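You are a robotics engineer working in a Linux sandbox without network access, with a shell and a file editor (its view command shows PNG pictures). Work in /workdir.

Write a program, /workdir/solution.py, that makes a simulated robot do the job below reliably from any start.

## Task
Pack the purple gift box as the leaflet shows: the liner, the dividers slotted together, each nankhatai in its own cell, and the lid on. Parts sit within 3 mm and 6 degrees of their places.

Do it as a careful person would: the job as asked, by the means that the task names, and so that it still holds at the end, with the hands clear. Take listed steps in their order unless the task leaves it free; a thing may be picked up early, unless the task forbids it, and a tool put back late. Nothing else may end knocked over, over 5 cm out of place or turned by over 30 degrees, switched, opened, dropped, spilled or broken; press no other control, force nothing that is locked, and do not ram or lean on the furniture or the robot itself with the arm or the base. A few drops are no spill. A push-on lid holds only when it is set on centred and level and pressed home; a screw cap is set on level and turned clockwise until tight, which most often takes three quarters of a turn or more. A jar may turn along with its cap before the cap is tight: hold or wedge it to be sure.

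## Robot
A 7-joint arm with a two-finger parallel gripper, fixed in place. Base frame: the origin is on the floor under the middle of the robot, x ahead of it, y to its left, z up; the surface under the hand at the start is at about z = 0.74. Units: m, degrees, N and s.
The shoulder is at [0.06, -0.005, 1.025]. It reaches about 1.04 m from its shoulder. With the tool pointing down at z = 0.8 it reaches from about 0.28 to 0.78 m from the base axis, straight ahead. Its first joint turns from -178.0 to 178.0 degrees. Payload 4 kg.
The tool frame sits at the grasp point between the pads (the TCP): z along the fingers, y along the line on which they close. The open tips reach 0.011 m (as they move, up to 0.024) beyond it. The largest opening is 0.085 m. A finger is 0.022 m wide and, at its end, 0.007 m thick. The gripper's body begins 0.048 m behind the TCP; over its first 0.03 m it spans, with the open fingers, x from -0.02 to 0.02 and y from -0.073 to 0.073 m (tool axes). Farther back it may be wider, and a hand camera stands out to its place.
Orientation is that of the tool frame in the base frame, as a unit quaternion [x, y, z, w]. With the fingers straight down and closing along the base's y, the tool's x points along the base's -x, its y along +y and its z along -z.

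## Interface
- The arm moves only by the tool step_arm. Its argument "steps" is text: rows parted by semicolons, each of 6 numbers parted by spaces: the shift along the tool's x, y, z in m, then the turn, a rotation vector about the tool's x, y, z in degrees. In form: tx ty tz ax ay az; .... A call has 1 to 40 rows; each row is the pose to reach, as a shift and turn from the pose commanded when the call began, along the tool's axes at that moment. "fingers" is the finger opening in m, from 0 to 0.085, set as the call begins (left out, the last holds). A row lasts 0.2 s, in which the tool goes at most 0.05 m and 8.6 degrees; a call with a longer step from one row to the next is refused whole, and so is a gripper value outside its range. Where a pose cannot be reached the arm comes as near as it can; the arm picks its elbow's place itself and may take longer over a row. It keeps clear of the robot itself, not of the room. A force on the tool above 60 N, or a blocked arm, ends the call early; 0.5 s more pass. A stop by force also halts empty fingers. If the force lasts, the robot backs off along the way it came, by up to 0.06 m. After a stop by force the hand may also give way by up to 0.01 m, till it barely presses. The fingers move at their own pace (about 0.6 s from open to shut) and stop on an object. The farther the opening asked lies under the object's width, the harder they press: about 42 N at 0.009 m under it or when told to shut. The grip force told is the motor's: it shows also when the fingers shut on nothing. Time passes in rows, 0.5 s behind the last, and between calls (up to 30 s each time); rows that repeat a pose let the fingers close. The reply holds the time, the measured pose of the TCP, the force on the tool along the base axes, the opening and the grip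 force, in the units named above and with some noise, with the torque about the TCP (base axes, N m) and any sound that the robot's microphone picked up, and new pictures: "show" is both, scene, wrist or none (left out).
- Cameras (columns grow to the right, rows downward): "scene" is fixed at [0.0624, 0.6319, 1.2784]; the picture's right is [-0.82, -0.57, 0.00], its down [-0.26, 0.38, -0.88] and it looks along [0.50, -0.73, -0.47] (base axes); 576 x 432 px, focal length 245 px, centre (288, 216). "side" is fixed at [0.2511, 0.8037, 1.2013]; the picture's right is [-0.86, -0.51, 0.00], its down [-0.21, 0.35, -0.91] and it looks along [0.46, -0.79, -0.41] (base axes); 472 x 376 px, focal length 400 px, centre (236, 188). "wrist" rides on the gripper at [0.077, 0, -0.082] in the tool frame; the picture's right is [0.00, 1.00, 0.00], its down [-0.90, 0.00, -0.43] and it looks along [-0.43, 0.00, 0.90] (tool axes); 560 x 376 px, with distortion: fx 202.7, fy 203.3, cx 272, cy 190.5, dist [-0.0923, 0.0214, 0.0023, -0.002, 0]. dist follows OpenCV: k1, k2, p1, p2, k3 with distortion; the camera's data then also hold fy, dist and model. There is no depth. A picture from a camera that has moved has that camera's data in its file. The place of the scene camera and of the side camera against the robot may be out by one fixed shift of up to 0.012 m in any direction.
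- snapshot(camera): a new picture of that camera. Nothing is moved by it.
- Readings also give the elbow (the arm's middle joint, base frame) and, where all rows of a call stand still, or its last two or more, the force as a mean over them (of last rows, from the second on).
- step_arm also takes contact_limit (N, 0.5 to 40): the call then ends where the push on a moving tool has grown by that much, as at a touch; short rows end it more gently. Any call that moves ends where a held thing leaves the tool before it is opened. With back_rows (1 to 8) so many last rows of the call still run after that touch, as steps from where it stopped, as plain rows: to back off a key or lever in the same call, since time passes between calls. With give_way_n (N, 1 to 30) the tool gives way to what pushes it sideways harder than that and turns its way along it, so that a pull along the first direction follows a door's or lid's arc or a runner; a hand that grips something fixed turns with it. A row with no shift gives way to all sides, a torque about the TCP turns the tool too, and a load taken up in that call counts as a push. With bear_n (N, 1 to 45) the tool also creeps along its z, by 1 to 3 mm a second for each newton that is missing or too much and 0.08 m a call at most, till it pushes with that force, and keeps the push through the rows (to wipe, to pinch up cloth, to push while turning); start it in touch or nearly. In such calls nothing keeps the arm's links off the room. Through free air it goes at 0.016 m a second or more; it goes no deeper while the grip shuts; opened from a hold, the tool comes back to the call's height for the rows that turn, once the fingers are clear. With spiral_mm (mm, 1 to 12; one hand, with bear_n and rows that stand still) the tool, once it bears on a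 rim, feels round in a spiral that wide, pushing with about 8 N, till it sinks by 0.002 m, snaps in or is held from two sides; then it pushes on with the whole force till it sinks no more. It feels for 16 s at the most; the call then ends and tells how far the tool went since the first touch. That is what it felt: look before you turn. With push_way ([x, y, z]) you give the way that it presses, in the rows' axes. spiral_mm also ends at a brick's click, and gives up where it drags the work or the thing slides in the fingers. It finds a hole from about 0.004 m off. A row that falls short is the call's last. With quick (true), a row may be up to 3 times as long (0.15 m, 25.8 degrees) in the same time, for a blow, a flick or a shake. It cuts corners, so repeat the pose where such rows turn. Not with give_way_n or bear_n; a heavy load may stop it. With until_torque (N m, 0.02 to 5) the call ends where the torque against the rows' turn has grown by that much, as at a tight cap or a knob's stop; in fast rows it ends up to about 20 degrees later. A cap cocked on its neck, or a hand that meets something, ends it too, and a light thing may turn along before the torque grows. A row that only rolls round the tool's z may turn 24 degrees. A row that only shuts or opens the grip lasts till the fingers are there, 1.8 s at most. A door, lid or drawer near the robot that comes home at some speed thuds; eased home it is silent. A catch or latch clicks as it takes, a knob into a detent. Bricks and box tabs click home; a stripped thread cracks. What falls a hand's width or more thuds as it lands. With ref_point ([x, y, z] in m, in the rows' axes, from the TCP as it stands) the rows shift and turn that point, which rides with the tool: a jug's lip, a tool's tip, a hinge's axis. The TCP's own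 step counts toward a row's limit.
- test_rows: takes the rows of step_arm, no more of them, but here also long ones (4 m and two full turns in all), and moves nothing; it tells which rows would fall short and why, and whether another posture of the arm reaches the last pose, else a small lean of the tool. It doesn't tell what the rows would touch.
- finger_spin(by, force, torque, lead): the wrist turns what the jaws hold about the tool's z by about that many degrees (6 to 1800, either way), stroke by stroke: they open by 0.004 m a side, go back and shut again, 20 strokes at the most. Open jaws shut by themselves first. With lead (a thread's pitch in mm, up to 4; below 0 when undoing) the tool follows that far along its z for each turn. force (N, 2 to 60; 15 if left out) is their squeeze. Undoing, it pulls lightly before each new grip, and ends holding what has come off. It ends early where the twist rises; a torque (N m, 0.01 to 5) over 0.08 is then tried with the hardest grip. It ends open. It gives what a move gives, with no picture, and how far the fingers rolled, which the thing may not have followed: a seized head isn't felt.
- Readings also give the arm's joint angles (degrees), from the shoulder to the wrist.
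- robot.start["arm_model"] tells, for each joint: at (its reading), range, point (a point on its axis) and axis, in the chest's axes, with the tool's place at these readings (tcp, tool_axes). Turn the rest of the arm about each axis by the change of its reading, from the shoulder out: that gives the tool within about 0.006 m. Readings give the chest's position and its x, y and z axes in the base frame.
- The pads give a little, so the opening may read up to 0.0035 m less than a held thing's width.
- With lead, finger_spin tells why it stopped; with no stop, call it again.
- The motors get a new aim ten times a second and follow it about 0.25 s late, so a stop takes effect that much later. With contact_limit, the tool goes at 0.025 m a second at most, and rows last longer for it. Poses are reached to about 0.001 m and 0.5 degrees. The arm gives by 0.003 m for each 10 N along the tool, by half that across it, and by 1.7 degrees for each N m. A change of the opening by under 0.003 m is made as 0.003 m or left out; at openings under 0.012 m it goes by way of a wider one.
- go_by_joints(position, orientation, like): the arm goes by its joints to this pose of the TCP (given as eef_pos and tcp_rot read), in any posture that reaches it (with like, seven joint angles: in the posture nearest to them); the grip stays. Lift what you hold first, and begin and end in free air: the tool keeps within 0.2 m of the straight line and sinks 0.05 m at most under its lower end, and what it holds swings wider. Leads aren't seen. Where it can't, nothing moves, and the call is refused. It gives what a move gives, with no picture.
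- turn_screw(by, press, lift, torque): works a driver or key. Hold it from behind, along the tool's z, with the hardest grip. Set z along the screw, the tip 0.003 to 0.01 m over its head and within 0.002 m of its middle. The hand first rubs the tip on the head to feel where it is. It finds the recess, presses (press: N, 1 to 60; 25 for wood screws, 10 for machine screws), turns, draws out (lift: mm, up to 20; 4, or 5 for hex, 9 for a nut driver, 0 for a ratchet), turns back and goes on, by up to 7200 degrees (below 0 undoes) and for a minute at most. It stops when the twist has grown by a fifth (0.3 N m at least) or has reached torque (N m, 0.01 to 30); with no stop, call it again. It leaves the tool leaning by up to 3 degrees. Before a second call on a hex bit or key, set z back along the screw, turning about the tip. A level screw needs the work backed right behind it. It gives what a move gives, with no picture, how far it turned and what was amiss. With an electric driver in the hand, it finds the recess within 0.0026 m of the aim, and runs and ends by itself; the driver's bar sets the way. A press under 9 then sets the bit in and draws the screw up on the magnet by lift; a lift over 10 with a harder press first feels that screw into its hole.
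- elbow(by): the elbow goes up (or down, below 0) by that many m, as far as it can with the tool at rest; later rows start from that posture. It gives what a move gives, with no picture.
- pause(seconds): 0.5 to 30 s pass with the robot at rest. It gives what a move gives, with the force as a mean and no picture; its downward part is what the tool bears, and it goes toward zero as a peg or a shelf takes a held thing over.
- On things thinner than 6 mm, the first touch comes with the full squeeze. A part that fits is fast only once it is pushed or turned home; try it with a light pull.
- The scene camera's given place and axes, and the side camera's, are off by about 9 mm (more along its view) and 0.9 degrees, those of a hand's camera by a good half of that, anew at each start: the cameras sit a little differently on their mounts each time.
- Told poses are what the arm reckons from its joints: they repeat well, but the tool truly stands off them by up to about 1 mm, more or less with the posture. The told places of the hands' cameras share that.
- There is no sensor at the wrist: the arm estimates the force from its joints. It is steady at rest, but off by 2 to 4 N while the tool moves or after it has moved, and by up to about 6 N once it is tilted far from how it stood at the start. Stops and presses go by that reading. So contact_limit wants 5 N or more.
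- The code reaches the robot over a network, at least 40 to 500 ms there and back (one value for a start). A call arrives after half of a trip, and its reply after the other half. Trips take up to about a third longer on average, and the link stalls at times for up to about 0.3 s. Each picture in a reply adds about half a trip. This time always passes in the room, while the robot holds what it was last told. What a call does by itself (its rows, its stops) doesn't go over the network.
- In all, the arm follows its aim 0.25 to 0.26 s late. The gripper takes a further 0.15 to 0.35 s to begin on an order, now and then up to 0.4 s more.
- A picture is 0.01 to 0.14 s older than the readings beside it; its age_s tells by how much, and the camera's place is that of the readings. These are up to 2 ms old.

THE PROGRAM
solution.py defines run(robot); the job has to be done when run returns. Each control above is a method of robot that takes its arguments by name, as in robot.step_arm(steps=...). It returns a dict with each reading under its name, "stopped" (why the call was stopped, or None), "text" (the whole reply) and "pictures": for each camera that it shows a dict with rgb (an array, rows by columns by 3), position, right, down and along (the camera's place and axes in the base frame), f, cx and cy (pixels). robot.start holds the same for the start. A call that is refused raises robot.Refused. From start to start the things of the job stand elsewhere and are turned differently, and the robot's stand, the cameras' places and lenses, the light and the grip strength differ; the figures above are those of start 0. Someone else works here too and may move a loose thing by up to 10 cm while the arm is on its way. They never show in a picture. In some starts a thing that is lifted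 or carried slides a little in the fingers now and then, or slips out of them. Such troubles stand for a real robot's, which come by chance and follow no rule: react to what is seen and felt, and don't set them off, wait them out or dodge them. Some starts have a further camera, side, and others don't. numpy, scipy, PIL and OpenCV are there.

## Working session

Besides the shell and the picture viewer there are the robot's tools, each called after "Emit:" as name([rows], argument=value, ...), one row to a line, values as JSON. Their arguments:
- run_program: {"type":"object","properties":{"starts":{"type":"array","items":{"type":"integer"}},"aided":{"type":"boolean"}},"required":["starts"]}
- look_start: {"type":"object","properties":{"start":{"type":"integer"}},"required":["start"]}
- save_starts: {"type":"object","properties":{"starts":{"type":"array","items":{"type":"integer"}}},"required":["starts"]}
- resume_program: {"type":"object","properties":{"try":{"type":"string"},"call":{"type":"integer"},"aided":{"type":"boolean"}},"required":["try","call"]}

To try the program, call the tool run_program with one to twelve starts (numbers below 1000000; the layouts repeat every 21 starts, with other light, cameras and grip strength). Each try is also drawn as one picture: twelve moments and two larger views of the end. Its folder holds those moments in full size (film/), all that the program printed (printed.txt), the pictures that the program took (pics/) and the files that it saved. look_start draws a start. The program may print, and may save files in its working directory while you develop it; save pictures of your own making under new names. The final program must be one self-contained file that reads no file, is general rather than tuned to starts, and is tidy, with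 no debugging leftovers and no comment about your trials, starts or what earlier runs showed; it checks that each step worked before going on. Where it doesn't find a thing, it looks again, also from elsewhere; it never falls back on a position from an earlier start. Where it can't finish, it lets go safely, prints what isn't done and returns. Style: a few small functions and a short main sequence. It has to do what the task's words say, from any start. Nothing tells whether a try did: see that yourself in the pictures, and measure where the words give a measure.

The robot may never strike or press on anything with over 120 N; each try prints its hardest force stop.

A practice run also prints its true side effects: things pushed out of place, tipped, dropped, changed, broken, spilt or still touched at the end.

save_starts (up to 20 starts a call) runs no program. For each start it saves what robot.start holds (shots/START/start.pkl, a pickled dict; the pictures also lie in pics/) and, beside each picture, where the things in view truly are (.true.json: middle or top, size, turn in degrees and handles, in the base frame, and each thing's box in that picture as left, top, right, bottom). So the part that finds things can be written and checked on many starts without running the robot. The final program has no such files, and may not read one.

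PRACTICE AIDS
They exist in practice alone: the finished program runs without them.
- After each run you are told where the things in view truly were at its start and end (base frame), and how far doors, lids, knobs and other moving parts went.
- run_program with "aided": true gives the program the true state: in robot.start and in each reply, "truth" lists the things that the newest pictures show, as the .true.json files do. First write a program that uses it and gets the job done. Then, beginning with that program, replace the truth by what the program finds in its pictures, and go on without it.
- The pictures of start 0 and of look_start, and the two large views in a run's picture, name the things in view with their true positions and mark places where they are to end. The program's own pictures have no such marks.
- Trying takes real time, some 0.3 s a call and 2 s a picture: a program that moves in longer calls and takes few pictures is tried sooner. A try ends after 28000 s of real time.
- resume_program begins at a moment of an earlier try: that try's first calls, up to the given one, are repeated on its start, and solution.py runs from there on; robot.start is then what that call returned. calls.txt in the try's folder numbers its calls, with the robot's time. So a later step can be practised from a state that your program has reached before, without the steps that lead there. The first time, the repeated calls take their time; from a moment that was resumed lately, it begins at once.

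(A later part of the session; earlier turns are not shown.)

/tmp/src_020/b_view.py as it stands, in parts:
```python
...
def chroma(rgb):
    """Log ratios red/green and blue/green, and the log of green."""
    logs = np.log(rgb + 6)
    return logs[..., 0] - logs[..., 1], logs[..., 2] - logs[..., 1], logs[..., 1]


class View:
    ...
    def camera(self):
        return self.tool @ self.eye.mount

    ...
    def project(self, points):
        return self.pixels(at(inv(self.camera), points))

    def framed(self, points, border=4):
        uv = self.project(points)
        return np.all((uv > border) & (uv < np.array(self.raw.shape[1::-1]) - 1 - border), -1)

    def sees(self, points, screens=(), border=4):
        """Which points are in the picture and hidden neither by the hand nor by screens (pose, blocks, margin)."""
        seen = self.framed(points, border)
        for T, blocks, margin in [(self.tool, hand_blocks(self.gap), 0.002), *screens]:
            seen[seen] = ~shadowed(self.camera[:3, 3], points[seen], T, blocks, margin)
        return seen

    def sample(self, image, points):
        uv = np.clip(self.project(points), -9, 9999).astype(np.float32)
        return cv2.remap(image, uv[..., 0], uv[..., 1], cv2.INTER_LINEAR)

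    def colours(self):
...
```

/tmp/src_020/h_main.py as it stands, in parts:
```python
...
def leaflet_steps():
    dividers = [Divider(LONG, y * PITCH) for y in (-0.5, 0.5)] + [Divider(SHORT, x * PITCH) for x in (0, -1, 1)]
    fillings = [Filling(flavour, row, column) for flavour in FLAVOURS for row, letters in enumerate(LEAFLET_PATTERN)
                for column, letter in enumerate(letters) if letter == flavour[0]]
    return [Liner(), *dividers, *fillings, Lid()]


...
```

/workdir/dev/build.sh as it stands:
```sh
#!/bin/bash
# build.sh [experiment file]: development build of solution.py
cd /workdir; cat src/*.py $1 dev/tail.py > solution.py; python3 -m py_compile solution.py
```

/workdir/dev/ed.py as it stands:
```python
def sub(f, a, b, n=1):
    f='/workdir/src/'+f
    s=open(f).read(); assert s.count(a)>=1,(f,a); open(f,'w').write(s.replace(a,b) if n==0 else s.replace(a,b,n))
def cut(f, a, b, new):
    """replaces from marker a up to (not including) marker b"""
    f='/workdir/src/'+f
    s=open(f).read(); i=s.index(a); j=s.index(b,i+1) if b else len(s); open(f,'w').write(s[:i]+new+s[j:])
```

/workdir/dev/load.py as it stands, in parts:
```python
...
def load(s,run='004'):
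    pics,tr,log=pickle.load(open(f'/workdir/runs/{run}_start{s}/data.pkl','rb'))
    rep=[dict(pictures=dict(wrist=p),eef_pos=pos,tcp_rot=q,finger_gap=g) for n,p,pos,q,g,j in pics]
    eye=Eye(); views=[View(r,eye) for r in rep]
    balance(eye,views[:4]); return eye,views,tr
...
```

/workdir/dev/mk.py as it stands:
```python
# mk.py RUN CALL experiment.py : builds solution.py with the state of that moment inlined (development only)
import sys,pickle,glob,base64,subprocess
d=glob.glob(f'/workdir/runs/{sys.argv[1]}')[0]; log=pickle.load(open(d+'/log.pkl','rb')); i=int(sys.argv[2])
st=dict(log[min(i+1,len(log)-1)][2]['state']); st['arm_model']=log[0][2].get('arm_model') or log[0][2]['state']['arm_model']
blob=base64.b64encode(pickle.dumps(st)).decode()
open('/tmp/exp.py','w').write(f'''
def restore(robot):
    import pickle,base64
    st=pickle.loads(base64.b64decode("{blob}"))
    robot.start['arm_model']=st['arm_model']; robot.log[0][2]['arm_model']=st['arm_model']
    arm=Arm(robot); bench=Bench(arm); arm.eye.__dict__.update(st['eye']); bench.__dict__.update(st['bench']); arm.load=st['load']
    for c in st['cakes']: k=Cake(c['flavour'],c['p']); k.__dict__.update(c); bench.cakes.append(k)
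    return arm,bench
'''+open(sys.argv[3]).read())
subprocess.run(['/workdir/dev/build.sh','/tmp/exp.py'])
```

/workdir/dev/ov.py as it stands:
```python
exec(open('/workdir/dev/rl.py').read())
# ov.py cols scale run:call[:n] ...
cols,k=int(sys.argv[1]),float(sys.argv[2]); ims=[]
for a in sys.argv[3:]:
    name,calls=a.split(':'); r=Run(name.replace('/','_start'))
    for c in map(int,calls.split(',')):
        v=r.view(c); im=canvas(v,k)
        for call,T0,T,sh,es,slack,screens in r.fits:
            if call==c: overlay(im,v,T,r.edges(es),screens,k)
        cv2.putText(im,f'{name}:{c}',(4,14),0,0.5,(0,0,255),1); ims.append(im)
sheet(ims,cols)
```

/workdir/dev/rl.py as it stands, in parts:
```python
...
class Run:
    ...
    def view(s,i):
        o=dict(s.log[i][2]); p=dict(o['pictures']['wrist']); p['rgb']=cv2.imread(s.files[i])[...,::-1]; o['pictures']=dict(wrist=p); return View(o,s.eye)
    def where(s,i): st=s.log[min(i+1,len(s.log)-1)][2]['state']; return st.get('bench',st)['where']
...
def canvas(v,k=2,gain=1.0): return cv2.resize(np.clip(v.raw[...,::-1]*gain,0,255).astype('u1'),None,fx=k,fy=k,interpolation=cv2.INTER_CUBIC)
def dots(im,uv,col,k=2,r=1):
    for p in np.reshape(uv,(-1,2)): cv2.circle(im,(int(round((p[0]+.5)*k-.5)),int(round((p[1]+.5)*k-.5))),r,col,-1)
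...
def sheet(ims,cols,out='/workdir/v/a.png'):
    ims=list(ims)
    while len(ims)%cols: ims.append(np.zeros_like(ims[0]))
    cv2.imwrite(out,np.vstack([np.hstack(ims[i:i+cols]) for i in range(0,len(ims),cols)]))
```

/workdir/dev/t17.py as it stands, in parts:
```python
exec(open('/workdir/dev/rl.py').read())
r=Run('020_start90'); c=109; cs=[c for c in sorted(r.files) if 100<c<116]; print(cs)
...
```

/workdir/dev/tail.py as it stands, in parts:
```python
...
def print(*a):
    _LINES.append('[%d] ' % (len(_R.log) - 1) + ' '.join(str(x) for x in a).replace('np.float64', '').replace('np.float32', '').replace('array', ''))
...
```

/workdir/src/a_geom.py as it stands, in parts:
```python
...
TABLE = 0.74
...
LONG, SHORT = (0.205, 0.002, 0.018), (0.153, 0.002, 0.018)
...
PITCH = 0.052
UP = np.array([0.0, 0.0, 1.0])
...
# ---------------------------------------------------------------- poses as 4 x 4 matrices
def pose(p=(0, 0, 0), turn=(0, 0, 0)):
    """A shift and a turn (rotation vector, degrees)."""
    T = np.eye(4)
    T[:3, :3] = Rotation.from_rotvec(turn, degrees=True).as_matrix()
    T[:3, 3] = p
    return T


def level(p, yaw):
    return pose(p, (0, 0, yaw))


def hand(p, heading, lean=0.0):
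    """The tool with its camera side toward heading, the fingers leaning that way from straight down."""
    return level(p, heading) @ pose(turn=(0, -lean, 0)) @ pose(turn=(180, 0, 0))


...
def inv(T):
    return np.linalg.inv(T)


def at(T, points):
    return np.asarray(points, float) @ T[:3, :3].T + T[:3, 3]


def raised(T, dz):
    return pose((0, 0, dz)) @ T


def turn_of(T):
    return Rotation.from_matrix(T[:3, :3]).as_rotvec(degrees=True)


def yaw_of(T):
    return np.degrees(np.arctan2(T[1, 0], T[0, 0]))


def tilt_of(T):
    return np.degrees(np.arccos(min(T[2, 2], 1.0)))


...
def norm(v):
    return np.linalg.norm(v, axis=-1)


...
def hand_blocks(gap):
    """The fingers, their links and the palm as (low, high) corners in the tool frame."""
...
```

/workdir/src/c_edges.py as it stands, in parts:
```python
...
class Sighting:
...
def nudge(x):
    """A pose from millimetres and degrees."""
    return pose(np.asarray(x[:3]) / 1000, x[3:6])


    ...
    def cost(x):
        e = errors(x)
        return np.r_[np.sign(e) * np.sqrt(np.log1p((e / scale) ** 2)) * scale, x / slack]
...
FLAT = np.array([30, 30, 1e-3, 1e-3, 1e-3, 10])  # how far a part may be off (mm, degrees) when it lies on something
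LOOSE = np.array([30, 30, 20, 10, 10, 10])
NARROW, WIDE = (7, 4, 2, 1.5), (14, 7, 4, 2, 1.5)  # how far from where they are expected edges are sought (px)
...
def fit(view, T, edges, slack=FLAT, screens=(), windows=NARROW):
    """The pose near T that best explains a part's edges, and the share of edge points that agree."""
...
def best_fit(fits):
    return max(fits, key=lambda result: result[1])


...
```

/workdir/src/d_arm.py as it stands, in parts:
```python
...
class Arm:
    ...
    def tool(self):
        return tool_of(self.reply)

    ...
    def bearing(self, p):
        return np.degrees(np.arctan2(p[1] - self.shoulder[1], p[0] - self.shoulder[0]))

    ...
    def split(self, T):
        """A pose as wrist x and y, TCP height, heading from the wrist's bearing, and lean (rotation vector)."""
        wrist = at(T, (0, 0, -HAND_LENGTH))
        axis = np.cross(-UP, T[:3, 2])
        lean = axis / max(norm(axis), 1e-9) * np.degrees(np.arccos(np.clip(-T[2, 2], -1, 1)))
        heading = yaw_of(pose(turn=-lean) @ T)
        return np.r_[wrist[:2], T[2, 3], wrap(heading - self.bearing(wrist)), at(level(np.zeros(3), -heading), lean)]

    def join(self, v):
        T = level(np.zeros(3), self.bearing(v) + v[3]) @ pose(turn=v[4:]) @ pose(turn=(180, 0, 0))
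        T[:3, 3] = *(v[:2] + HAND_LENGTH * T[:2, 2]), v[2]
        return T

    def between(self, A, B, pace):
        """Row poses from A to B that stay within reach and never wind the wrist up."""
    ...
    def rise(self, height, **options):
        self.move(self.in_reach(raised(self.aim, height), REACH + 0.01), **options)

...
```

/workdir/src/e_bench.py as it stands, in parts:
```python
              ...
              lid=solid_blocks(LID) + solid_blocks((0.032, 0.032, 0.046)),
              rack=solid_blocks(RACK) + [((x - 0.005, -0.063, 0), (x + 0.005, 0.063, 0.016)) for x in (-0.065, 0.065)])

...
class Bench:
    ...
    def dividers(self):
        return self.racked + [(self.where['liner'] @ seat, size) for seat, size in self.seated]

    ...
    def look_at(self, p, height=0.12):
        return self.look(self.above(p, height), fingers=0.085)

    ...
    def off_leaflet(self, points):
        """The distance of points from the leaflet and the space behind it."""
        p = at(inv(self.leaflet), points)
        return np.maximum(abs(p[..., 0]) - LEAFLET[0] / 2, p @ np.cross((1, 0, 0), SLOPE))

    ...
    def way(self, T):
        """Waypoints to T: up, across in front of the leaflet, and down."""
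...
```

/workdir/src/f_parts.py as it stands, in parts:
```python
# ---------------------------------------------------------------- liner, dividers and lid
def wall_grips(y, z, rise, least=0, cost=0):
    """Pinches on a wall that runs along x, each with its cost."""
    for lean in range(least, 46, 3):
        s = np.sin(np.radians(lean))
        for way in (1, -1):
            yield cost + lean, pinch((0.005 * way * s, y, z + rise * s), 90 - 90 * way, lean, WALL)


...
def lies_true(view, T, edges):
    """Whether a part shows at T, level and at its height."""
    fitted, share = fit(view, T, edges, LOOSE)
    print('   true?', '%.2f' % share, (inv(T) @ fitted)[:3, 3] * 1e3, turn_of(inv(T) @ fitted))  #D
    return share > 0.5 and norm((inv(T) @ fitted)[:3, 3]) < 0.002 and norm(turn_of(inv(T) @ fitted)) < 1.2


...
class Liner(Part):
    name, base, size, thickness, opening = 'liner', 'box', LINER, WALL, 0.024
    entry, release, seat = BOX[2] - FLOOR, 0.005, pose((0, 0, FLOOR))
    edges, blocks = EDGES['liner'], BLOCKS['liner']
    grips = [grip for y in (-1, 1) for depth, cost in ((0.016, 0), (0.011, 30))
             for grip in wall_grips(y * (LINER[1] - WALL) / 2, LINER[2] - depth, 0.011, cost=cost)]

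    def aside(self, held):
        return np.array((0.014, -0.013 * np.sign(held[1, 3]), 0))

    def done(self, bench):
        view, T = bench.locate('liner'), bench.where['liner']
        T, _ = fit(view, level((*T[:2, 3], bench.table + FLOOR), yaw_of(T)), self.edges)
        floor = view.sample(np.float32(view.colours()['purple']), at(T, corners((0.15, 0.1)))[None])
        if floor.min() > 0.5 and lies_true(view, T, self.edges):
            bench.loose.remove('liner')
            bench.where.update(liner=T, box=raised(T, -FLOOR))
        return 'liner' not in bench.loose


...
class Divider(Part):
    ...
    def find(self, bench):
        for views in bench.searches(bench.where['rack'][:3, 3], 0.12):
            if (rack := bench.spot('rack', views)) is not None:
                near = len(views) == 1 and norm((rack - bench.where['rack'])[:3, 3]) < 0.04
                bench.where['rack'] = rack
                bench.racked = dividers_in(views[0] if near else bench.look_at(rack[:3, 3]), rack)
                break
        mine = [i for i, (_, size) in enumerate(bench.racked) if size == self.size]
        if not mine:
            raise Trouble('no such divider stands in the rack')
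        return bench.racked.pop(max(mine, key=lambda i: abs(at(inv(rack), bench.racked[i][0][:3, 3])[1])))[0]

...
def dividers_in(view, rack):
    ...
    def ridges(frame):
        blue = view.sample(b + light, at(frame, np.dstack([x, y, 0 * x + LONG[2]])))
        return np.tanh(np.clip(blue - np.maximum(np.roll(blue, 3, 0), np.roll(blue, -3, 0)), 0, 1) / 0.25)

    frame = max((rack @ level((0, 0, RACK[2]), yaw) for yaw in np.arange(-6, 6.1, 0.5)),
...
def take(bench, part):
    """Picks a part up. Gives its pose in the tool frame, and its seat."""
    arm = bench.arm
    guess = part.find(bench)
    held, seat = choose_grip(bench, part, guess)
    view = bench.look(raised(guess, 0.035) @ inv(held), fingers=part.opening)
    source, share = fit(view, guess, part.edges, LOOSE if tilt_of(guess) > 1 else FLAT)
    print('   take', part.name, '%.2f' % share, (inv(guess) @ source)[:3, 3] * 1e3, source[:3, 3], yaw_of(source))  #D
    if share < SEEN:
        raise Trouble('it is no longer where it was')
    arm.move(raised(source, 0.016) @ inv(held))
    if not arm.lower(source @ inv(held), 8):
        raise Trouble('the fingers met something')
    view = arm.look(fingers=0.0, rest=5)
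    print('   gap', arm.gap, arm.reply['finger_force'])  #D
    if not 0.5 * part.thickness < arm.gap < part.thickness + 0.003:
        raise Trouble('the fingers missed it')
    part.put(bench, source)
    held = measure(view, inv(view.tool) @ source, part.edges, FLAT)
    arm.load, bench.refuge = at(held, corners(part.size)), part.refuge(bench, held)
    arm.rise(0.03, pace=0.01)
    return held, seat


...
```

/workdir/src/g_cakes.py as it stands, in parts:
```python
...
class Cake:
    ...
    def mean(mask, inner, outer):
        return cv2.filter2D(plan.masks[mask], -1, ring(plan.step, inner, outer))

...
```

View /workdir/v/a.png

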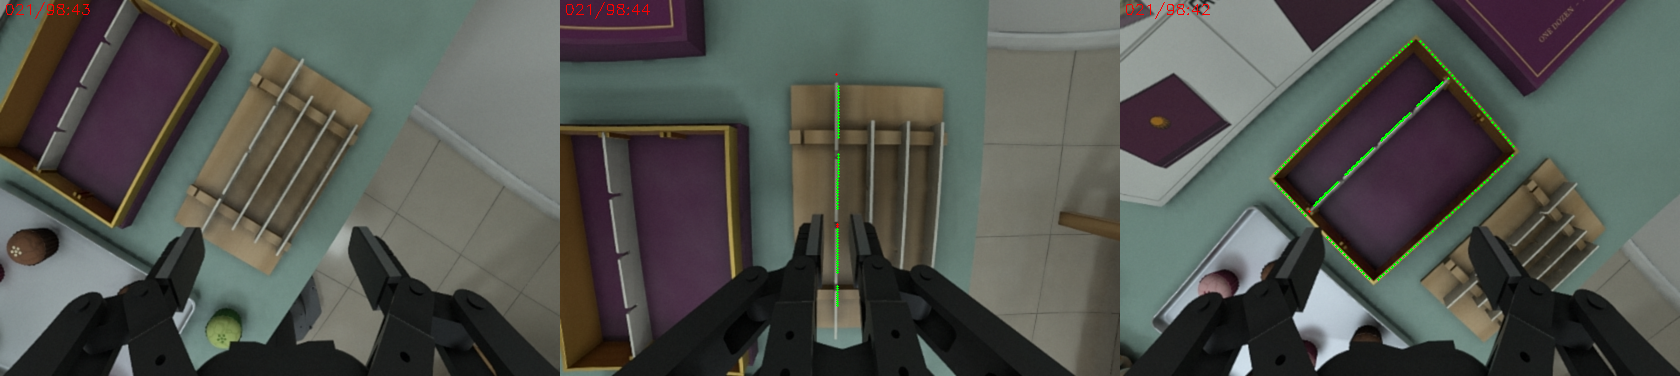

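```bash
cd /workdir && cat > /tmp/p3.py <<'EOF'
exec(open('/workdir/dev/ed.py').read())
sub('f_parts.py', "def wall_grips(y, z, rise, least=0, cost=0):\n    \"\"\"Pinches on a wall that runs along x, each with its cost.\"\"\"",
 "def wall_grips(y, z, rise, least, cost=0):\n    \"\"\"Pinches on a wall that runs along x, with their costs. They lean so that the camera sees the wall's end.\"\"\"")
sub('f_parts.py', "LINER[2] - depth, 0.011, cost=cost)", "LINER[2] - depth, 0.011, 9, cost)")
sub('f_parts.py', """        blue = view.sample(b + light, at(frame, np.dstack([x, y, 0 * x + LONG[2]])))
        return np.tanh(np.clip(blue - np.maximum(np.roll(blue, 3, 0), np.roll(blue, -3, 0)), 0, 1) / 0.25)
""", """        points = at(frame, np.dstack([x, y, 0 * x + LONG[2]]))
        blue = view.sample(b + light, points)
        ridge = np.tanh(np.clip(blue - np.maximum(np.roll(blue, 3, 0), np.roll(blue, -3, 0)), 0, 1) / 0.25)
        return np.where(view.sees(points), ridge, np.float32(0.5))
""")
sub('f_parts.py', "    source, share = fit(view, guess, part.edges, LOOSE if tilt_of(guess) > 1 else FLAT)\n",
 "    slack = LOOSE if tilt_of(guess) > 1 else FLAT\n    source, share = best_fit(fit(view, guess, part.edges, slack, windows=windows) for windows in (NARROW, WIDE))\n")
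sub('f_parts.py', """    return share > 0.5 and norm((inv(T) @ fitted)[:3, 3]) < 0.002 and norm(turn_of(inv(T) @ fitted)) < 1.2""",
"""    off = inv(T) @ fitted
    return share > 0.5 and np.all(abs(off[:3, 3]) < (0.003, 0.003, 0.002)) and norm(turn_of(off)) < 1.5""")
EOF
python3 /tmp/p3.py; dev/build.sh
cat > dev/slips.py <<'EOF'
import sys,glob,pickle,numpy as np,re
np.set_printoptions(precision=3,suppress=True,linewidth=200)
for d in sorted(sum((glob.glob(f'/workdir/runs/{p}*') for p in sys.argv[1:]),[])):
    try: log=pickle.load(open(d+'/log.pkl','rb'))
    except Exception: continue
    for i,(n,k,o) in enumerate(log):
        if 'left the tool' in str(o.get('stopped')):
            j=max(j for j in range(i) if log[j][1].get('fingers') in (0.0,0.0402))
            p0=np.array(log[j][2]['eef_pos']); nxt=[l for l in log[i+1:] if l[2].get('truth') and l[2]['pictures']][:1]
            g=log[j][2]['finger_gap']; name='liner' if 0.0025<g<0.004 else 'divider' if g<0.0025 else 'lid' if g<0.035 else 'nankhatai'
            t=nxt and min((t for t in nxt[0][2]['truth'] if name in t['name']),key=lambda t:np.linalg.norm(np.array(t['centre'])-o['eef_pos']),default=None)
            print(d[14:],i,name,'calls after grip',i-j,'dt %.1f'%(o['time']-log[j][2]['time']),'moved',(np.array(o['eef_pos'])-p0)*1e3,re.findall(r'row \d+[^.;]{0,8}',o['text'])[:1],t and (np.array(t['centre'])-p0,t['centre'][2],t.get('tilt')))
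EOF
python3 dev/slips.py 00 01 02
```

```text
Traceback (most recent call last):
  File "/workdir/dev/slips.py", line 6, in <module>
    for i,(n,k,o) in enumerate(log):
          ^^^^^^^
ValueError: too many values to unpack (expected 3)
```

```bash
cd /workdir && sed -i 's/    for i,(n,k,o) in enumerate(log):/    if len(log[0])!=3: continue\n    for i,(n,k,o) in enumerate(log):/' dev/slips.py; python3 dev/slips.py 009 01 02 2>&1 | cut -c1-220
```

```text
010_start0 91 divider calls after grip 2 dt 3.1 moved [86.2 24.2 68.9] ['row 7: the he'] []
010_start30 16 liner calls after grip 1 dt 1.4 moved [-0.4 -0.2 30.4] ['row 4: the he'] []
011_start42 239 lid calls after grip 1 dt 1.3 moved [-0.2  0.2 30.4] ['row 4: the he'] None
011_start56 218 lid calls after grip 1 dt 1.1 moved [-0.1  0.3 29.1] ['row 4: the he'] None
Traceback (most recent call last):
  File "/workdir/dev/slips.py", line 9, in <module>
    j=max(j for j in range(i) if log[j][1].get('fingers') in (0.0,0.0402))
ValueError: max() iterable argument is empty
```

```bash
cd /workdir && python3 dev/slips.py 019 02 2>&1 | cut -c1-220; grep -h "left the tool" runs/020_start8[4-8]/notes.txt | head -2 | cut -c1-300; cat runs/020_start88/notes.txt | sed -n '/^\[7[0-9]\]/p' | cut -c1-140 | head -20
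```

```text
019_start77 74 divider calls after grip 1 dt 1.3 moved [ 0.7  0.7 29.6] ['row 4: the he'] (array([ 0.003, -0.003, -0.021]), 0.755, 0)
020_start84 48 liner calls after grip 33 dt 44.9 moved [178.4 286.   21.3] ['row 4: the he'] (array([ 0.259,  0.292, -0.009]), 0.762, 4)
020_start91 139 liner calls after grip 2 dt 3.2 moved [ 91.7 145.   75. ] ['row 7: the he'] (array([0.118, 0.067, 0.001]), 0.773, 11)
020_start92 81 divider calls after grip 2 dt 2.5 moved [ 41.2 -17.7  69.3] ['row 4: the he'] (array([ 0.005, -0.003, -0.013]), 0.763, 0)
[48]    STOP stopped in row 4: the held thing left the tool; the commanded pose is now the measured one |  [0.6, -0.3, -1.1] [ 0.199 -0.407  0.323]
[70]    take long divider 0.93 [-1.619  0.372  0.   ] [ 0.476 -0.093  0.746] 90.68699952304482
[73]    gap 0.0019 15.6
[75]    held 0.93 [ 0.134  0.366 -0.   ] [-0.    -0.    -0.286]
[75]    track rim 0.80 [0.309 0.248 0.   ] -0.43
[77]    settle 0 [[-0.13, -0.18], [-0.13, -0.18], [-0.1, -0.18], [-0.1, -0.18]]
[78]    held 0.90 [0.   0.02 0.  ] [-0.    -0.     0.011]
[79]   down [2.4, -0.9, 0.0] [[-0.11, 0.03, 0.39], [-0.12, 0.58, 0.4]]
```

```bash
cd /workdir && python3 - <<'EOF'
exec(open('/workdir/dev/ed.py').read())
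sub('f_parts.py', "max(mine, key=lambda i: abs(at(inv(rack), bench.racked[i][0][:3, 3])[1]))", "min(mine, key=lambda i: norm((bench.racked[i][0] - bench.where['box'])[:3, 3]))")
EOF
cat > dev/e5.py <<'EOF'
def drop(bench, part, held, seat, k):
    arm = bench.arm
    hover = raised(bench.where[part.base] @ seat, part.entry + 0.018) @ inv(held)
    poses = [arm.aim]
    for T in bench.way(hover): poses += arm.between(poses[-1], T, 0.045)
    poses = poses[1:]; k = min(k, len(poses) - 3)
    if k: arm.step(poses[:k])
    p = at(arm.aim, held[:3, 3]); arm.load = arm.load[:0]
    arm.step(poses[k:k + 3], fingers=0.012)
    return p
def run(robot):
    arm, bench = restore(robot)
    import os
    rng = np.random.default_rng(int(arm.tool[0, 3] * 1e4))
    for step, k in zip(leaflet_steps()[1:6], rng.permutation([1, 2, 3, 3, 4])):
        try: held, seat = take(bench, step)
        except Trouble as t: print('TROUBLE', t); continue
        p = drop(bench, step, held, seat, k); p[2] = TABLE
        arm.rise(0.02)
        for a in range(0, 360, 90): bench.look_at(at(level(p, arm.bearing(p) + a), (0.07, 0, 0)), 0.1)
        print('DROP', k, p, [(t['name'], t['centre'], t['yaw'], t.get('tilt'), t.get('foot_top_z')) for t in arm.reply['truth'] if step.name in t['name']])
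EOF
grep -m1 "== long" runs/021_start99/notes.txt runs/021_start97/notes.txt; python3 dev/mk.py 021_start99 $(grep -m1 "== long" runs/021_start99/notes.txt | sed 's/\[\([0-9]*\)\].*/\1/') dev/e5.py; head -3 runs/021_start99/calls.txt
```

```text
runs/021_start99/notes.txt:[27] == long divider
runs/021_start97/notes.txt:[28] == long divider
1 8.5 s go_by_joints
2 9.8 s step_arm
3 12.5 s step_arm
```

Emit:
resume_program(try="021_start99", call=27, aided=true)

```text
start 99: the program ran to its end; ended at 184 s after 53 calls; force stops 0; side effects: none; picture: runs/022_start99/film.png
truly, at the start (base frame, m): gift box middle [0.7, -0.093, 0.748], turned -93.0 degrees; gold liner middle [0.507, -0.402, 0.752], turned -87.0 degrees; long divider middle [0.556, -0.113, 0.755], turned -93.0 degrees; long divider middle [0.53, -0.111, 0.755], turned -93.0 degrees; short divider middle [0.504, -0.11, 0.755], turned -93.0 degrees; short divider middle [0.478, -0.108, 0.755], turned -93.0 degrees; short divider middle [0.452, -0.107, 0.755], turned -93.0 degrees; pistachio nankhatai middle [0.519, 0.323, 0.754], turned 88.0 degrees; pistachio nankhatai middle [0.653, 0.221, 0.758], turned -75.0 degrees; pistachio nankhatai middle [0.811, 0.263, 0.754], turned 70.0 degrees; pistachio nankhatai middle [0.618, 0.337, 0.754], turned 137.0 degrees; rose nankhatai middle [0.536, 0.079, 0.758], turned 105.0 degrees; rose nankhatai middle [0.602, 0.16, 0.758], turned -90.0 degrees; rose nankhatai middle [0.45, 0.079, 0.754], turned 76.0 degrees; rose nankhatai middle [0.738, 0.16, 0.758], turned -90.0 degrees; cocoa nankhatai middle [0.446, 0.175, 0.754], turned -173.0 degrees
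truly, at the end (base frame, m): gift box middle [0.7, -0.093, 0.748], turned -93.0 degrees; gold liner middle [0.701, -0.093, 0.756], turned -93.0 degrees; long divider middle [0.707, -0.096, 0.757], turned -94.0 degrees; long divider middle [0.641, -0.099, 0.757], turned -94.0 degrees; short divider middle [0.534, -0.117, 0.755], turned -86.0 degrees; short divider middle [0.531, -0.126, 0.757], turned -86.0 degrees; short divider middle [0.452, -0.106, 0.755], turned -94.0 degrees; pistachio nankhatai middle [0.519, 0.323, 0.754], turned 88.0 degrees; pistachio nankhatai middle [0.653, 0.221, 0.758], turned -75.0 degrees; pistachio nankhatai middle [0.811, 0.263, 0.754], turned 70.0 degrees; pistachio nankhatai middle [0.618, 0.337, 0.754], turned 137.0 degrees; rose nankhatai middle [0.536, 0.079, 0.758], turned 105.0 degrees; rose nankhatai middle [0.602, 0.16, 0.758], turned -90.0 degrees; rose nankhatai middle [0.45, 0.079, 0.754], turned 76.0 degrees; rose nankhatai middle [0.738, 0.16, 0.758], turned -90.0 degrees; cocoa nankhatai middle [0.446, 0.175, 0.754], turned -173.0 degrees
```

```bash
cd /workdir && grep "DROP\|TROUBLE\|CRASH" runs/022_start99/notes.txt | cut -c1-420; python3 - <<'EOF'
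import re,subprocess
c=[int(l[1:l.index(']')]) for l in open('/workdir/runs/022_start99/notes.txt') if 'DROP' in l]
calls=[c[0]-3,c[0]-2,c[1]-1,c[2]-3,c[2]-2,c[-1]-1]
subprocess.run(['python3','dev/ov.py','3','1','022/99:'+','.join(map(str,calls))])
EOF
```

```text
[13] DROP 4 [ 0.641 -0.103  0.74 ] [('long divider', [0.707, -0.096, 0.757], -94.0, 90, [0.744, 0.77]), ('long divider', [0.53, -0.111, 0.755], -94.0, 0, [0.746, 0.764])]
[26] DROP 3 [ 0.602 -0.101  0.74 ] [('long divider', [0.707, -0.096, 0.757], -94.0, 90, [0.744, 0.77]), ('long divider', [0.641, -0.099, 0.757], -94.0, 90, [0.744, 0.771])]
[39] DROP 1 [ 0.503 -0.109  0.74 ] [('short divider', [0.524, -0.118, 0.763], -86.0, 0, [0.754, 0.772]), ('short divider', [0.477, -0.108, 0.755], -94.0, 0, [0.746, 0.764]), ('short divider', [0.452, -0.106, 0.755], -94.0, 0, [0.746, 0.764])]
[52] DROP 2 [ 0.499 -0.119  0.74 ] [('short divider', [0.534, -0.117, 0.755], -86.0, 90, [0.754, 0.756]), ('short divider', [0.531, -0.126, 0.757], -86.0, 90, [0.756, 0.758]), ('short divider', [0.452, -0.106, 0.755], -94.0, 0, [0.746, 0.764])]
[53] TROUBLE no such divider stands in the rack
```

View /workdir/v/a.png

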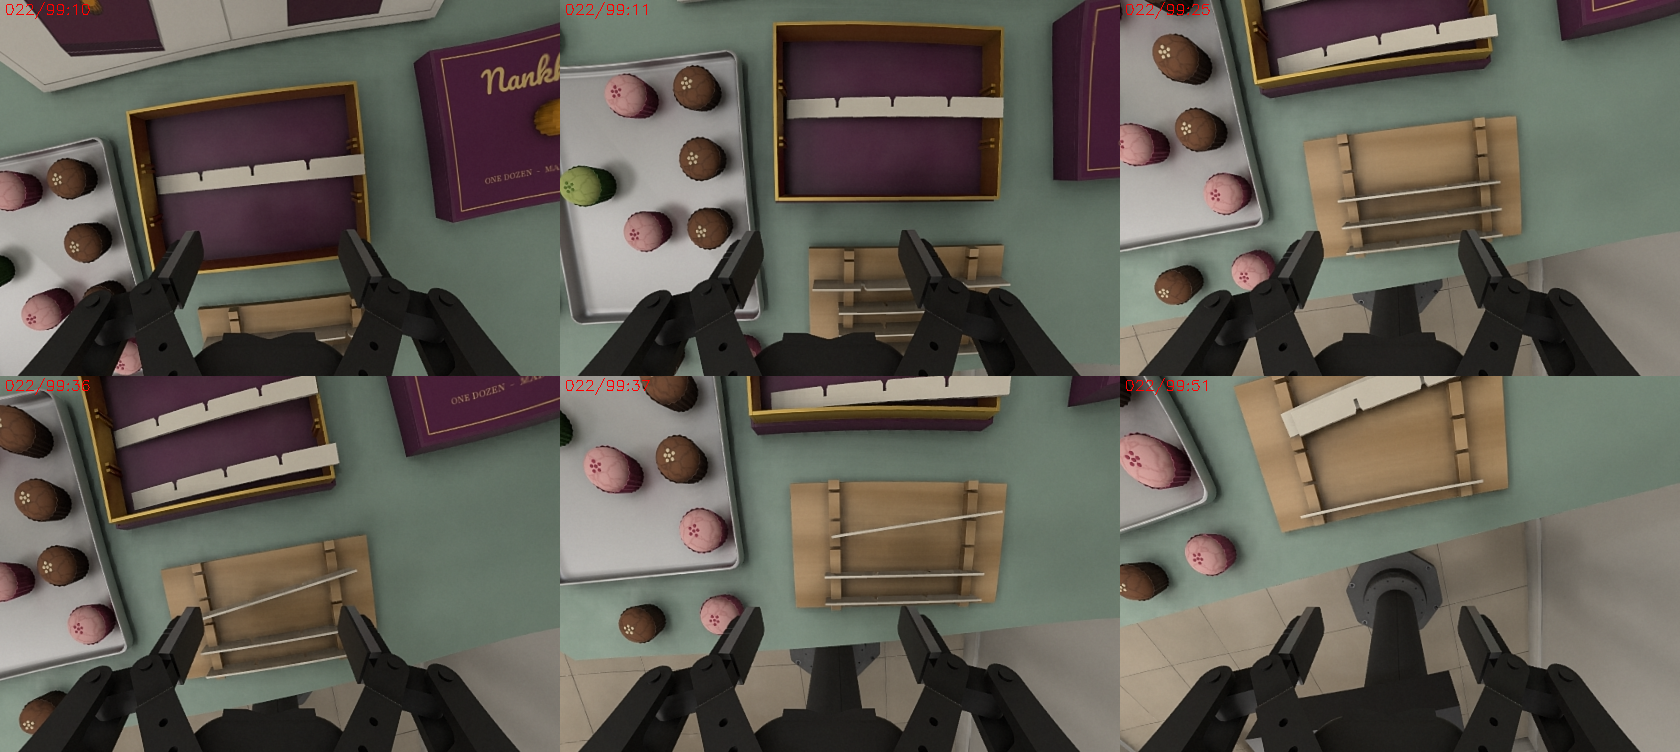

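```bash
cd /workdir && cat > /tmp/t.py <<'EOF'
exec(open('/workdir/dev/rl.py').read())
def stats(v,pts):
    ok=v.sees(pts); c=v.sample(v.rgb,pts[ok][None])[0]; a,b,l=chroma(np.maximum(c,0)); return ' '.join('%5.2f±%.2f'%(np.median(x),x.std()) for x in (a,b,l))
for n in (95,96,97,98,99,100,102):
    r=Run(f'021_start{n}'); lines=open(r.d+'/notes.txt').read().splitlines()
    c=[int(l[1:l.index(']')]) for l in lines if 'take long' in l][0]; v=r.view(c); b=r.bench(c)
    T,size=b.racked[-1]; T2,_=min(b.racked,key=lambda x:-abs(at(inv(x[0]),v.camera[:3,3])[1])); s=np.sign(at(inv(T2),v.camera[:3,3])[1])
    x=np.linspace(-0.05,0.05,40)
    top=at(T2,np.c_[x,0*x,0*x+0.018]); face=at(T2,np.c_[x,0*x+s*0.001,0*x+0.010]); 
    wood=at(b.where['rack'],np.c_[0*x+0.088,x,0*x+0.006]); wood2=at(T2,np.c_[x,0*x+s*0.008,0*x])
    print(n,'top',stats(v,top),'| face',stats(v,face),'| wood',stats(v,wood),'| shade',stats(v,wood2))
r=Run('022_start99'); r.eye.__dict__.update(Run('021_start99').eye.__dict__)
ims=[]
for rr,c in ((r,11),(r,36),(r,51),(Run('021_start98'),44),(Run('021_start95'),28),(Run('021_start100'),60)):
    if c not in rr.files: c=min(rr.files,key=lambda k:abs(k-c))
    v=rr.view(c); a,b,l=chroma(np.maximum(cv2.GaussianBlur(v.rgb,(0,0),0.8),0))
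    m=np.clip(1.5-np.hypot((a-0.02)/0.06,(b+0.12)/0.09),0,1)*(l>3.7)
    im=canvas(v,1); im[...,2]=np.maximum(im[...,2]*(1-m),m*255); im[...,1]=im[...,1]*(1-m); im[...,0]=im[...,0]*(1-m); ims.append(im)
sheet(ims,3)
v=r.view(11); a,b,l=chroma(v.rgb); print('flat',a[108,300],b[108,300],l[108,300],'tray',a[250,60],b[250,60],l[250,60])
v=r.view(51); a,b,l=chroma(cv2.blur(v.rgb,(5,5))); print('floor',a[260,150],b[260,150],l[260,150],'wall',a[230,500],b[230,500],l[230,500],'flat',a[25,270],b[25,270],l[25,270])
EOF
OMP_NUM_THREADS=1 python3 /tmp/t.py
```

```text
95 top  0.01±0.01 -0.06±0.01  5.03±0.04 | face  0.10±0.01 -0.17±0.02  4.16±0.04 | wood  0.12±0.04 -0.17±0.06  4.67±0.24 | shade  0.18±0.01 -0.30±0.02  4.30±0.06
96 top  0.02±0.01 -0.06±0.01  4.88±0.05 | face  0.10±0.01 -0.18±0.02  3.94±0.08 | wood  0.13±0.02 -0.17±0.02  4.46±0.05 | shade  0.17±0.01 -0.28±0.03  4.15±0.10
97 top  0.03±0.01 -0.08±0.01  4.89±0.06 | face  0.10±0.01 -0.18±0.02  4.21±0.06 | wood  0.13±0.00 -0.17±0.00  4.65±0.00 | shade  0.17±0.01 -0.28±0.02  4.43±0.08
98 top  0.03±0.00 -0.07±0.01  4.98±0.04 | face  0.09±0.01 -0.18±0.01  4.09±0.05 | wood  0.13±0.00 -0.16±0.01  4.57±0.02 | shade  0.17±0.01 -0.28±0.02  4.24±0.04Traceback (most recent call last):
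  File "/tmp/t.py", line 11, in <module>
    print(n,'top',stats(v,top),'| face',stats(v,face),'| wood',stats(v,wood),'| shade',stats(v,wood2))
                                                               ~~~~~^^^^^^^^
  File "/tmp/t.py", line 3, in stats
    ok=v.sees(pts); c=v.sample(v.rgb,pts[ok][None])[0]; a,b,l=chroma(np.maximum(c,0)); return ' '.join('%5.2f±%.2f'%(np.median(x),x.std()) for x in (a,b,l))
                      ~~~~~~~~^^^^^^^^^^^^^^^^^^^^^
  File "/workdir/src/b_view.py", line 77, in sample
    return cv2.remap(image, uv[..., 0], uv[..., 1], cv2.INTER_LINEAR)
           ~~~~~~~~~^^^^^^^^^^^^^^^^^^^^^^^^^^^^^^^^^^^^^^^^^^^^^^^^^
cv2.error: OpenCV(4.12.0) /io/opencv/modules/imgproc/src/imgwarp.cpp:1703: error: (-215:Assertion failed) !_map1.empty() in function 'remap'
```

View /workdir/v/a.png

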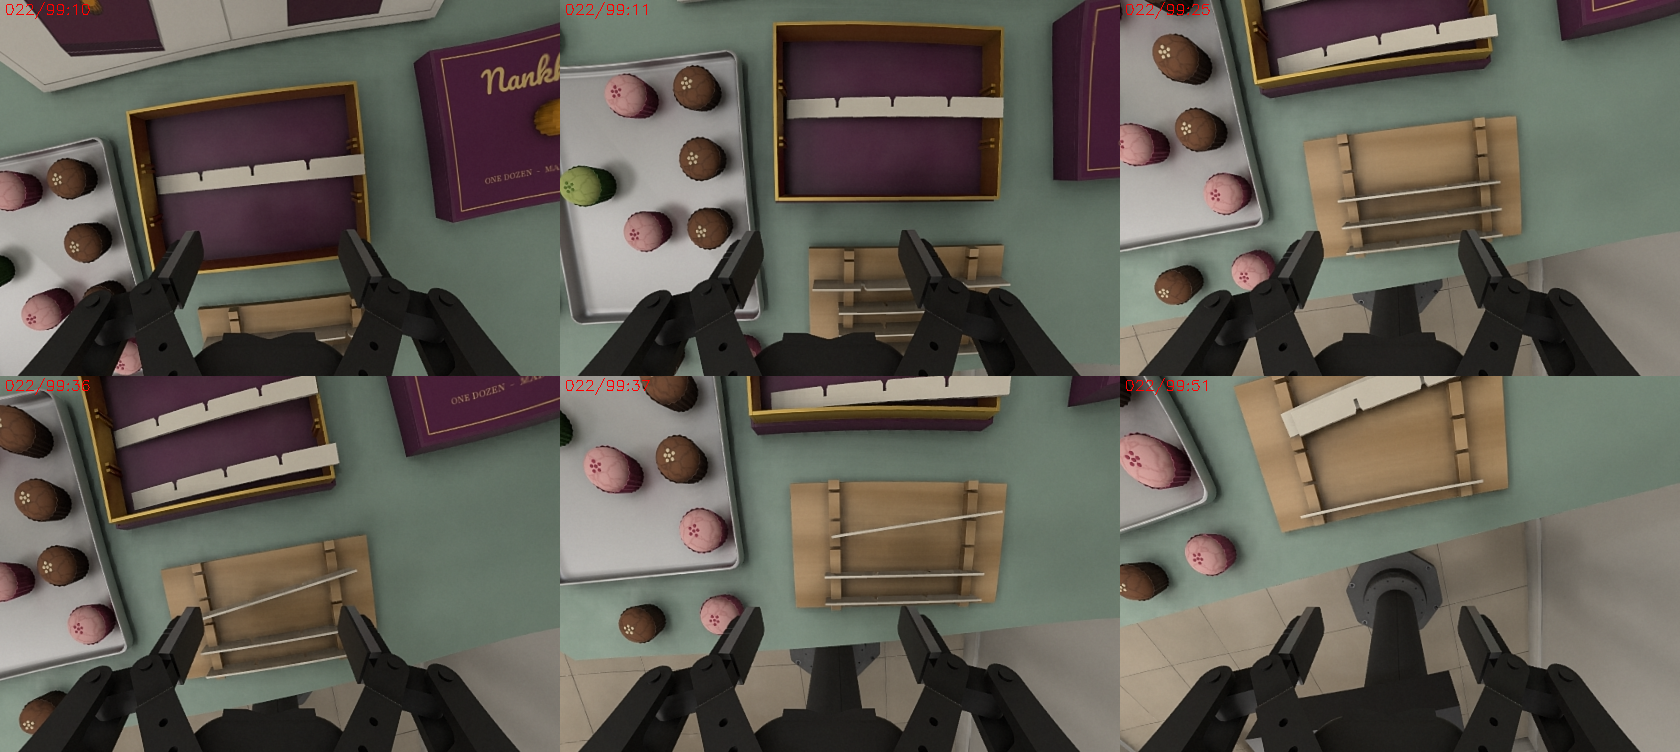

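```bash
cd /workdir && cat > src/f_strays.py <<'EOF'


# ---------------------------------------------------------------- finding a divider that has fallen
def whiteness(bench, view):
    """A picture in which card that faces up is brightest, with the tops of the known dividers wiped out."""
    a, b, light = chroma(np.maximum(cv2.GaussianBlur(view.rgb, (0, 0), 0.5), 0))
    image = np.maximum(light - 3 * np.hypot(a - 0.02, b + 0.07), 3.3)
    known = np.zeros(image.shape, np.uint8)
    for T, size in bench.dividers():
        top = at(T, np.outer(np.linspace(-0.52, 0.52, 20), (size[0], 0, 0)) + size[2] * UP)
        cv2.polylines(known, [np.int32(view.project(top[view.framed(top, -40)]).round())], False, 1, 5)
    return np.where(known, cv2.morphologyEx(image, cv2.MORPH_OPEN, np.ones((9, 9))), image)


def strip_scores(views, images, poses, length, width):
    """How well a white strip, lying in the x-y plane of each of these poses, stands out in the views."""
    x = np.r_[-0.002 - length / 2, np.linspace(0.002 - length / 2, length / 2 - 0.002, 14), length / 2 + 0.002]
    y = np.array([-1, -1, 0, 1, 1]) * (width / 2 + np.array([0.0015, -0.001, 0, -0.001, 0.0015]))
    grid = np.array([(u, v, 0, 1) for u in x for v in y]).T
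    points = (poses @ grid).transpose(0, 2, 1)[..., :3]
    total, count = 0, 2
    for view, image in zip(views, images):
        w = view.sample(image, points).reshape(-1, len(x), len(y))
        sides = w[:, 1:-1, 1:4].min(2) - w[:, 1:-1, [0, 4]].max(2)
        ends = w[:, [1, -2], 2] - w[:, [0, -1], 2]
        contrast = np.tanh(np.c_[sides, ends, ends] / 0.6)
        total, count = total + np.nansum(contrast, 1), count + np.isfinite(contrast).sum(1)
    return total / np.maximum(count, 45)


def find_strip(bench, views, centre, size):
    """The score, pose and width of the white strip that shows best: a divider's face, or its top if it stands."""
    rng = np.random.default_rng(0)
    images = [np.where(view.hand_mask(), np.nan, whiteness(bench, view)).astype(np.float32) for view in views]
    points = np.r_[centre[:2], bench.table] + rng.uniform((-0.17, -0.17, 0), (0.17, 0.17, 0.045), (600, 800, 3))
    narrow = [view.sample(cv2.morphologyEx(np.nan_to_num(image), cv2.MORPH_TOPHAT, np.ones((35, 35))) + 0 * image, points)
              for view, image in zip(views, images)]
    points = points[(np.sum(np.greater(narrow, 0.35), 0) >= 2) & ~np.any(np.less(narrow, 0.2), 0)]
    points = points[bench.off_leaflet(points) > 0.003]
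    if len(points) < 10:
        return 0, None, None
    a, b = rng.choice(points, (2, 30000))
    a, b = (p[(norm(a - b) > 0.06) & (norm(a - b) < size[0])] for p in (a, b))
    way, results = (b - a) / norm(b - a)[:, None], []
    starts = level((a + b) / 2, np.degrees(np.arctan2(way[:, 1], way[:, 0]))) @ pose(turn=np.outer(way[:, 2], (0, -57.3, 0)))
    for width, roll in ((size[1], 0), (size[2], 15)):
        poses = starts
        for spread in np.geomspace(1.5, 0.08, 30):
            scores = strip_scores(views, images, poses, size[0], width) - (poses[:, 2, 2] < 0.4)
            best = poses[np.argsort(-scores)[:40]]
            change = rng.normal(size=(15, 40, 6)) * spread * (12, 1.5, 3, roll, 1.5, 1) * (rng.random((15, 40, 6)) < 0.5)
            poses = np.concatenate([best, *(best @ nudge(change))])
        results.append((scores.max(), best[0], width))
    print('   strips', [('%.2f' % s, T[:3, 3], '%.0f %.0f' % (yaw_of(T), tilt_of(T))) for s, T, w in results])  #D
    return max(results, key=lambda result: result[0])


def notch_side(views, strip, size, width):
    """How deep the notches look along the strip's left (+y) side and along its right side."""
    notches = np.array((-1, 0, 1) if size == LONG else (-0.5, 0.5)) * PITCH
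    dips = []
    for y in (max(width / 2 - 0.003, 0), -max(width / 2 - 0.003, 0)):
        points = at(strip, [[(x + dx, y, 0) for dx in np.arange(-0.006, 0.0061, 0.0005)] for x in notches])
        rows = np.concatenate([view.sample(np.log(view.raw[..., 2] + 6), points)[view.sees(points).all(1)] for view in views])
        dips.append(np.median(np.minimum(rows[:, :4].mean(1), rows[:, -4:].mean(1)) - rows[:, 6:-6].min(1)))
    return dips
EOF
python3 - <<'EOF'
exec(open('/workdir/dev/ed.py').read())
cut('a_geom.py', "def pose(", "def hand(", '''def pose(p=(0, 0, 0), turn=(0, 0, 0)):
    """A shift and a turn (rotation vector, degrees), or an array of them."""
    p, turn = np.broadcast_arrays(np.asarray(p, float), np.asarray(turn, float))
    T = np.zeros((*p.shape[:-1], 4, 4))
    T[..., :3, :3] = Rotation.from_rotvec(turn.reshape(-1, 3).copy(), degrees=True).as_matrix().reshape(*p.shape, 3)
    T[..., :3, 3], T[..., 3, 3] = p, 1
    return T


def level(p, yaw):
    return pose(p, np.multiply.outer(yaw, UP))


''')
sub('c_edges.py', "    return pose(np.asarray(x[:3]) / 1000, x[3:6])", "    x = np.asarray(x)\n    return pose(x[..., :3] / 1000, x[..., 3:6])")
sub('b_view.py', """    def sample(self, image, points):
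        uv = np.clip(self.project(points), -9, 9999).astype(np.float32)
        return cv2.remap(image, uv[..., 0], uv[..., 1], cv2.INTER_LINEAR)
""", """    def hand_mask(self):
        \"\"\"The pixels that the hand covers, and the picture's border.\"\"\"
        mask = np.ones(self.raw.shape[:2], np.uint8)
        mask[2:-2, 2:-2] = 0
        for block in hand_blocks(self.gap):
            points = at(self.tool, np.stack(np.meshgrid(*np.linspace(*block, 6).T), -1).reshape(-1, 3))
            if (near := self.framed(points, -60)).any():
                cv2.fillConvexPoly(mask, cv2.convexHull(np.int32(self.project(points[near]))), 1)
        return cv2.dilate(mask, np.ones((5, 5))) > 0

    def sample(self, image, points):
        uv = np.clip(self.project(points), -9, 9999).astype(np.float32)
        return cv2.remap(image, uv[..., 0], uv[..., 1], cv2.INTER_LINEAR, borderMode=cv2.BORDER_REPLICATE)
""")
sub('e_bench.py', "(x + 0.005, 0.063, 0.016)", "(x + 0.005, 0.063, 0.014)")
EOF
cat > dev/t18.py <<'EOF'
exec(open('/workdir/dev/rl.py').read())
import time,re
r=Run('022_start99'); ims=[]
for l in open(r.d+'/notes.txt'):
    if 'DROP' not in l: continue
    c=int(l[1:l.index(']')]); b=r.bench(c); views=[r.view(k) for k in range(c-3,c+1)]
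    p=np.array(re.search(r'\[([^\]]*)\] \[\(',l[6:]).group(1).split(),float); size=LONG if 'long' in l else SHORT
    t=time.time(); s,T,w=find_strip(b,views,p,size); print(l[:200].strip()); print('%.1fs'%(time.time()-t),w,notch_side(views,T,size,w))
    for v in views[:2]:
        im=cv2.cvtColor(np.clip((whiteness(b,v)-3.2)*130*~v.hand_mask(),0,255).astype('u1'),cv2.COLOR_GRAY2BGR)
        dots(im,v.project(at(T,[(x,y,0) for x in np.linspace(-.5,.5,20)*size[0] for y in(-w/2,w/2)])),(0,0,255),1); ims.append(cv2.resize(im,None,fx=.75,fy=.75))
sheet(ims,4)
EOF
OMP_NUM_THREADS=1 python3 dev/t18.py
```

```text
   strips [('0.21', array([ 0.71 , -0.098,  0.757]), '84 5'), ('0.93', array([ 0.707, -0.096,  0.759]), '86 7')]
[13] DROP 4 [ 0.641 -0.103  0.74 ] [('long divider', [0.707, -0.096, 0.757], -94.0, 90, [0.744, 0.77]), ('long divider', [0.53, -0.111, 0.755], -94.0, 0, [0.746, 0.764])]
1.3s 0.018 [np.float32(-5.3167343e-05), np.float32(1.4799259)]
   strips [('0.24', array([ 0.702, -0.097,  0.758]), '-94 6'), ('0.93', array([ 0.707, -0.096,  0.759]), '-94 7')]
[26] DROP 3 [ 0.602 -0.101  0.74 ] [('long divider', [0.707, -0.096, 0.757], -94.0, 90, [0.744, 0.77]), ('long divider', [0.641, -0.099, 0.757], -94.0, 90, [0.744, 0.771])]
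1.1s 0.018 [np.float32(1.5217965), np.float32(-0.00010967255)]
   strips [('0.82', array([ 0.524, -0.117,  0.772]), '-86 0'), ('0.87', array([ 0.643, -0.073,  0.756]), '87 7')]
[39] DROP 1 [ 0.503 -0.109  0.74 ] [('short divider', [0.524, -0.118, 0.763], -86.0, 0, [0.754, 0.772]), ('short divider', [0.477, -0.108, 0.755], -94.0, 0, [0.746, 0.764]), ('short divider', [0.452,
0.9s 0.018 [np.float32(-0.0020999908), np.float32(1.2260761)]
   strips [('0.24', array([ 0.587, -0.028,  0.753]), '-157 4'), ('0.83', array([ 0.643, -0.073,  0.756]), '-94 7')]
[52] DROP 2 [ 0.499 -0.119  0.74 ] [('short divider', [0.534, -0.117, 0.755], -86.0, 90, [0.754, 0.756]), ('short divider', [0.531, -0.126, 0.757], -86.0, 90, [0.756, 0.758]), ('short divider', [0.452
1.0s 0.018 [np.float32(1.2277474), np.float32(0.0047683716)]
```

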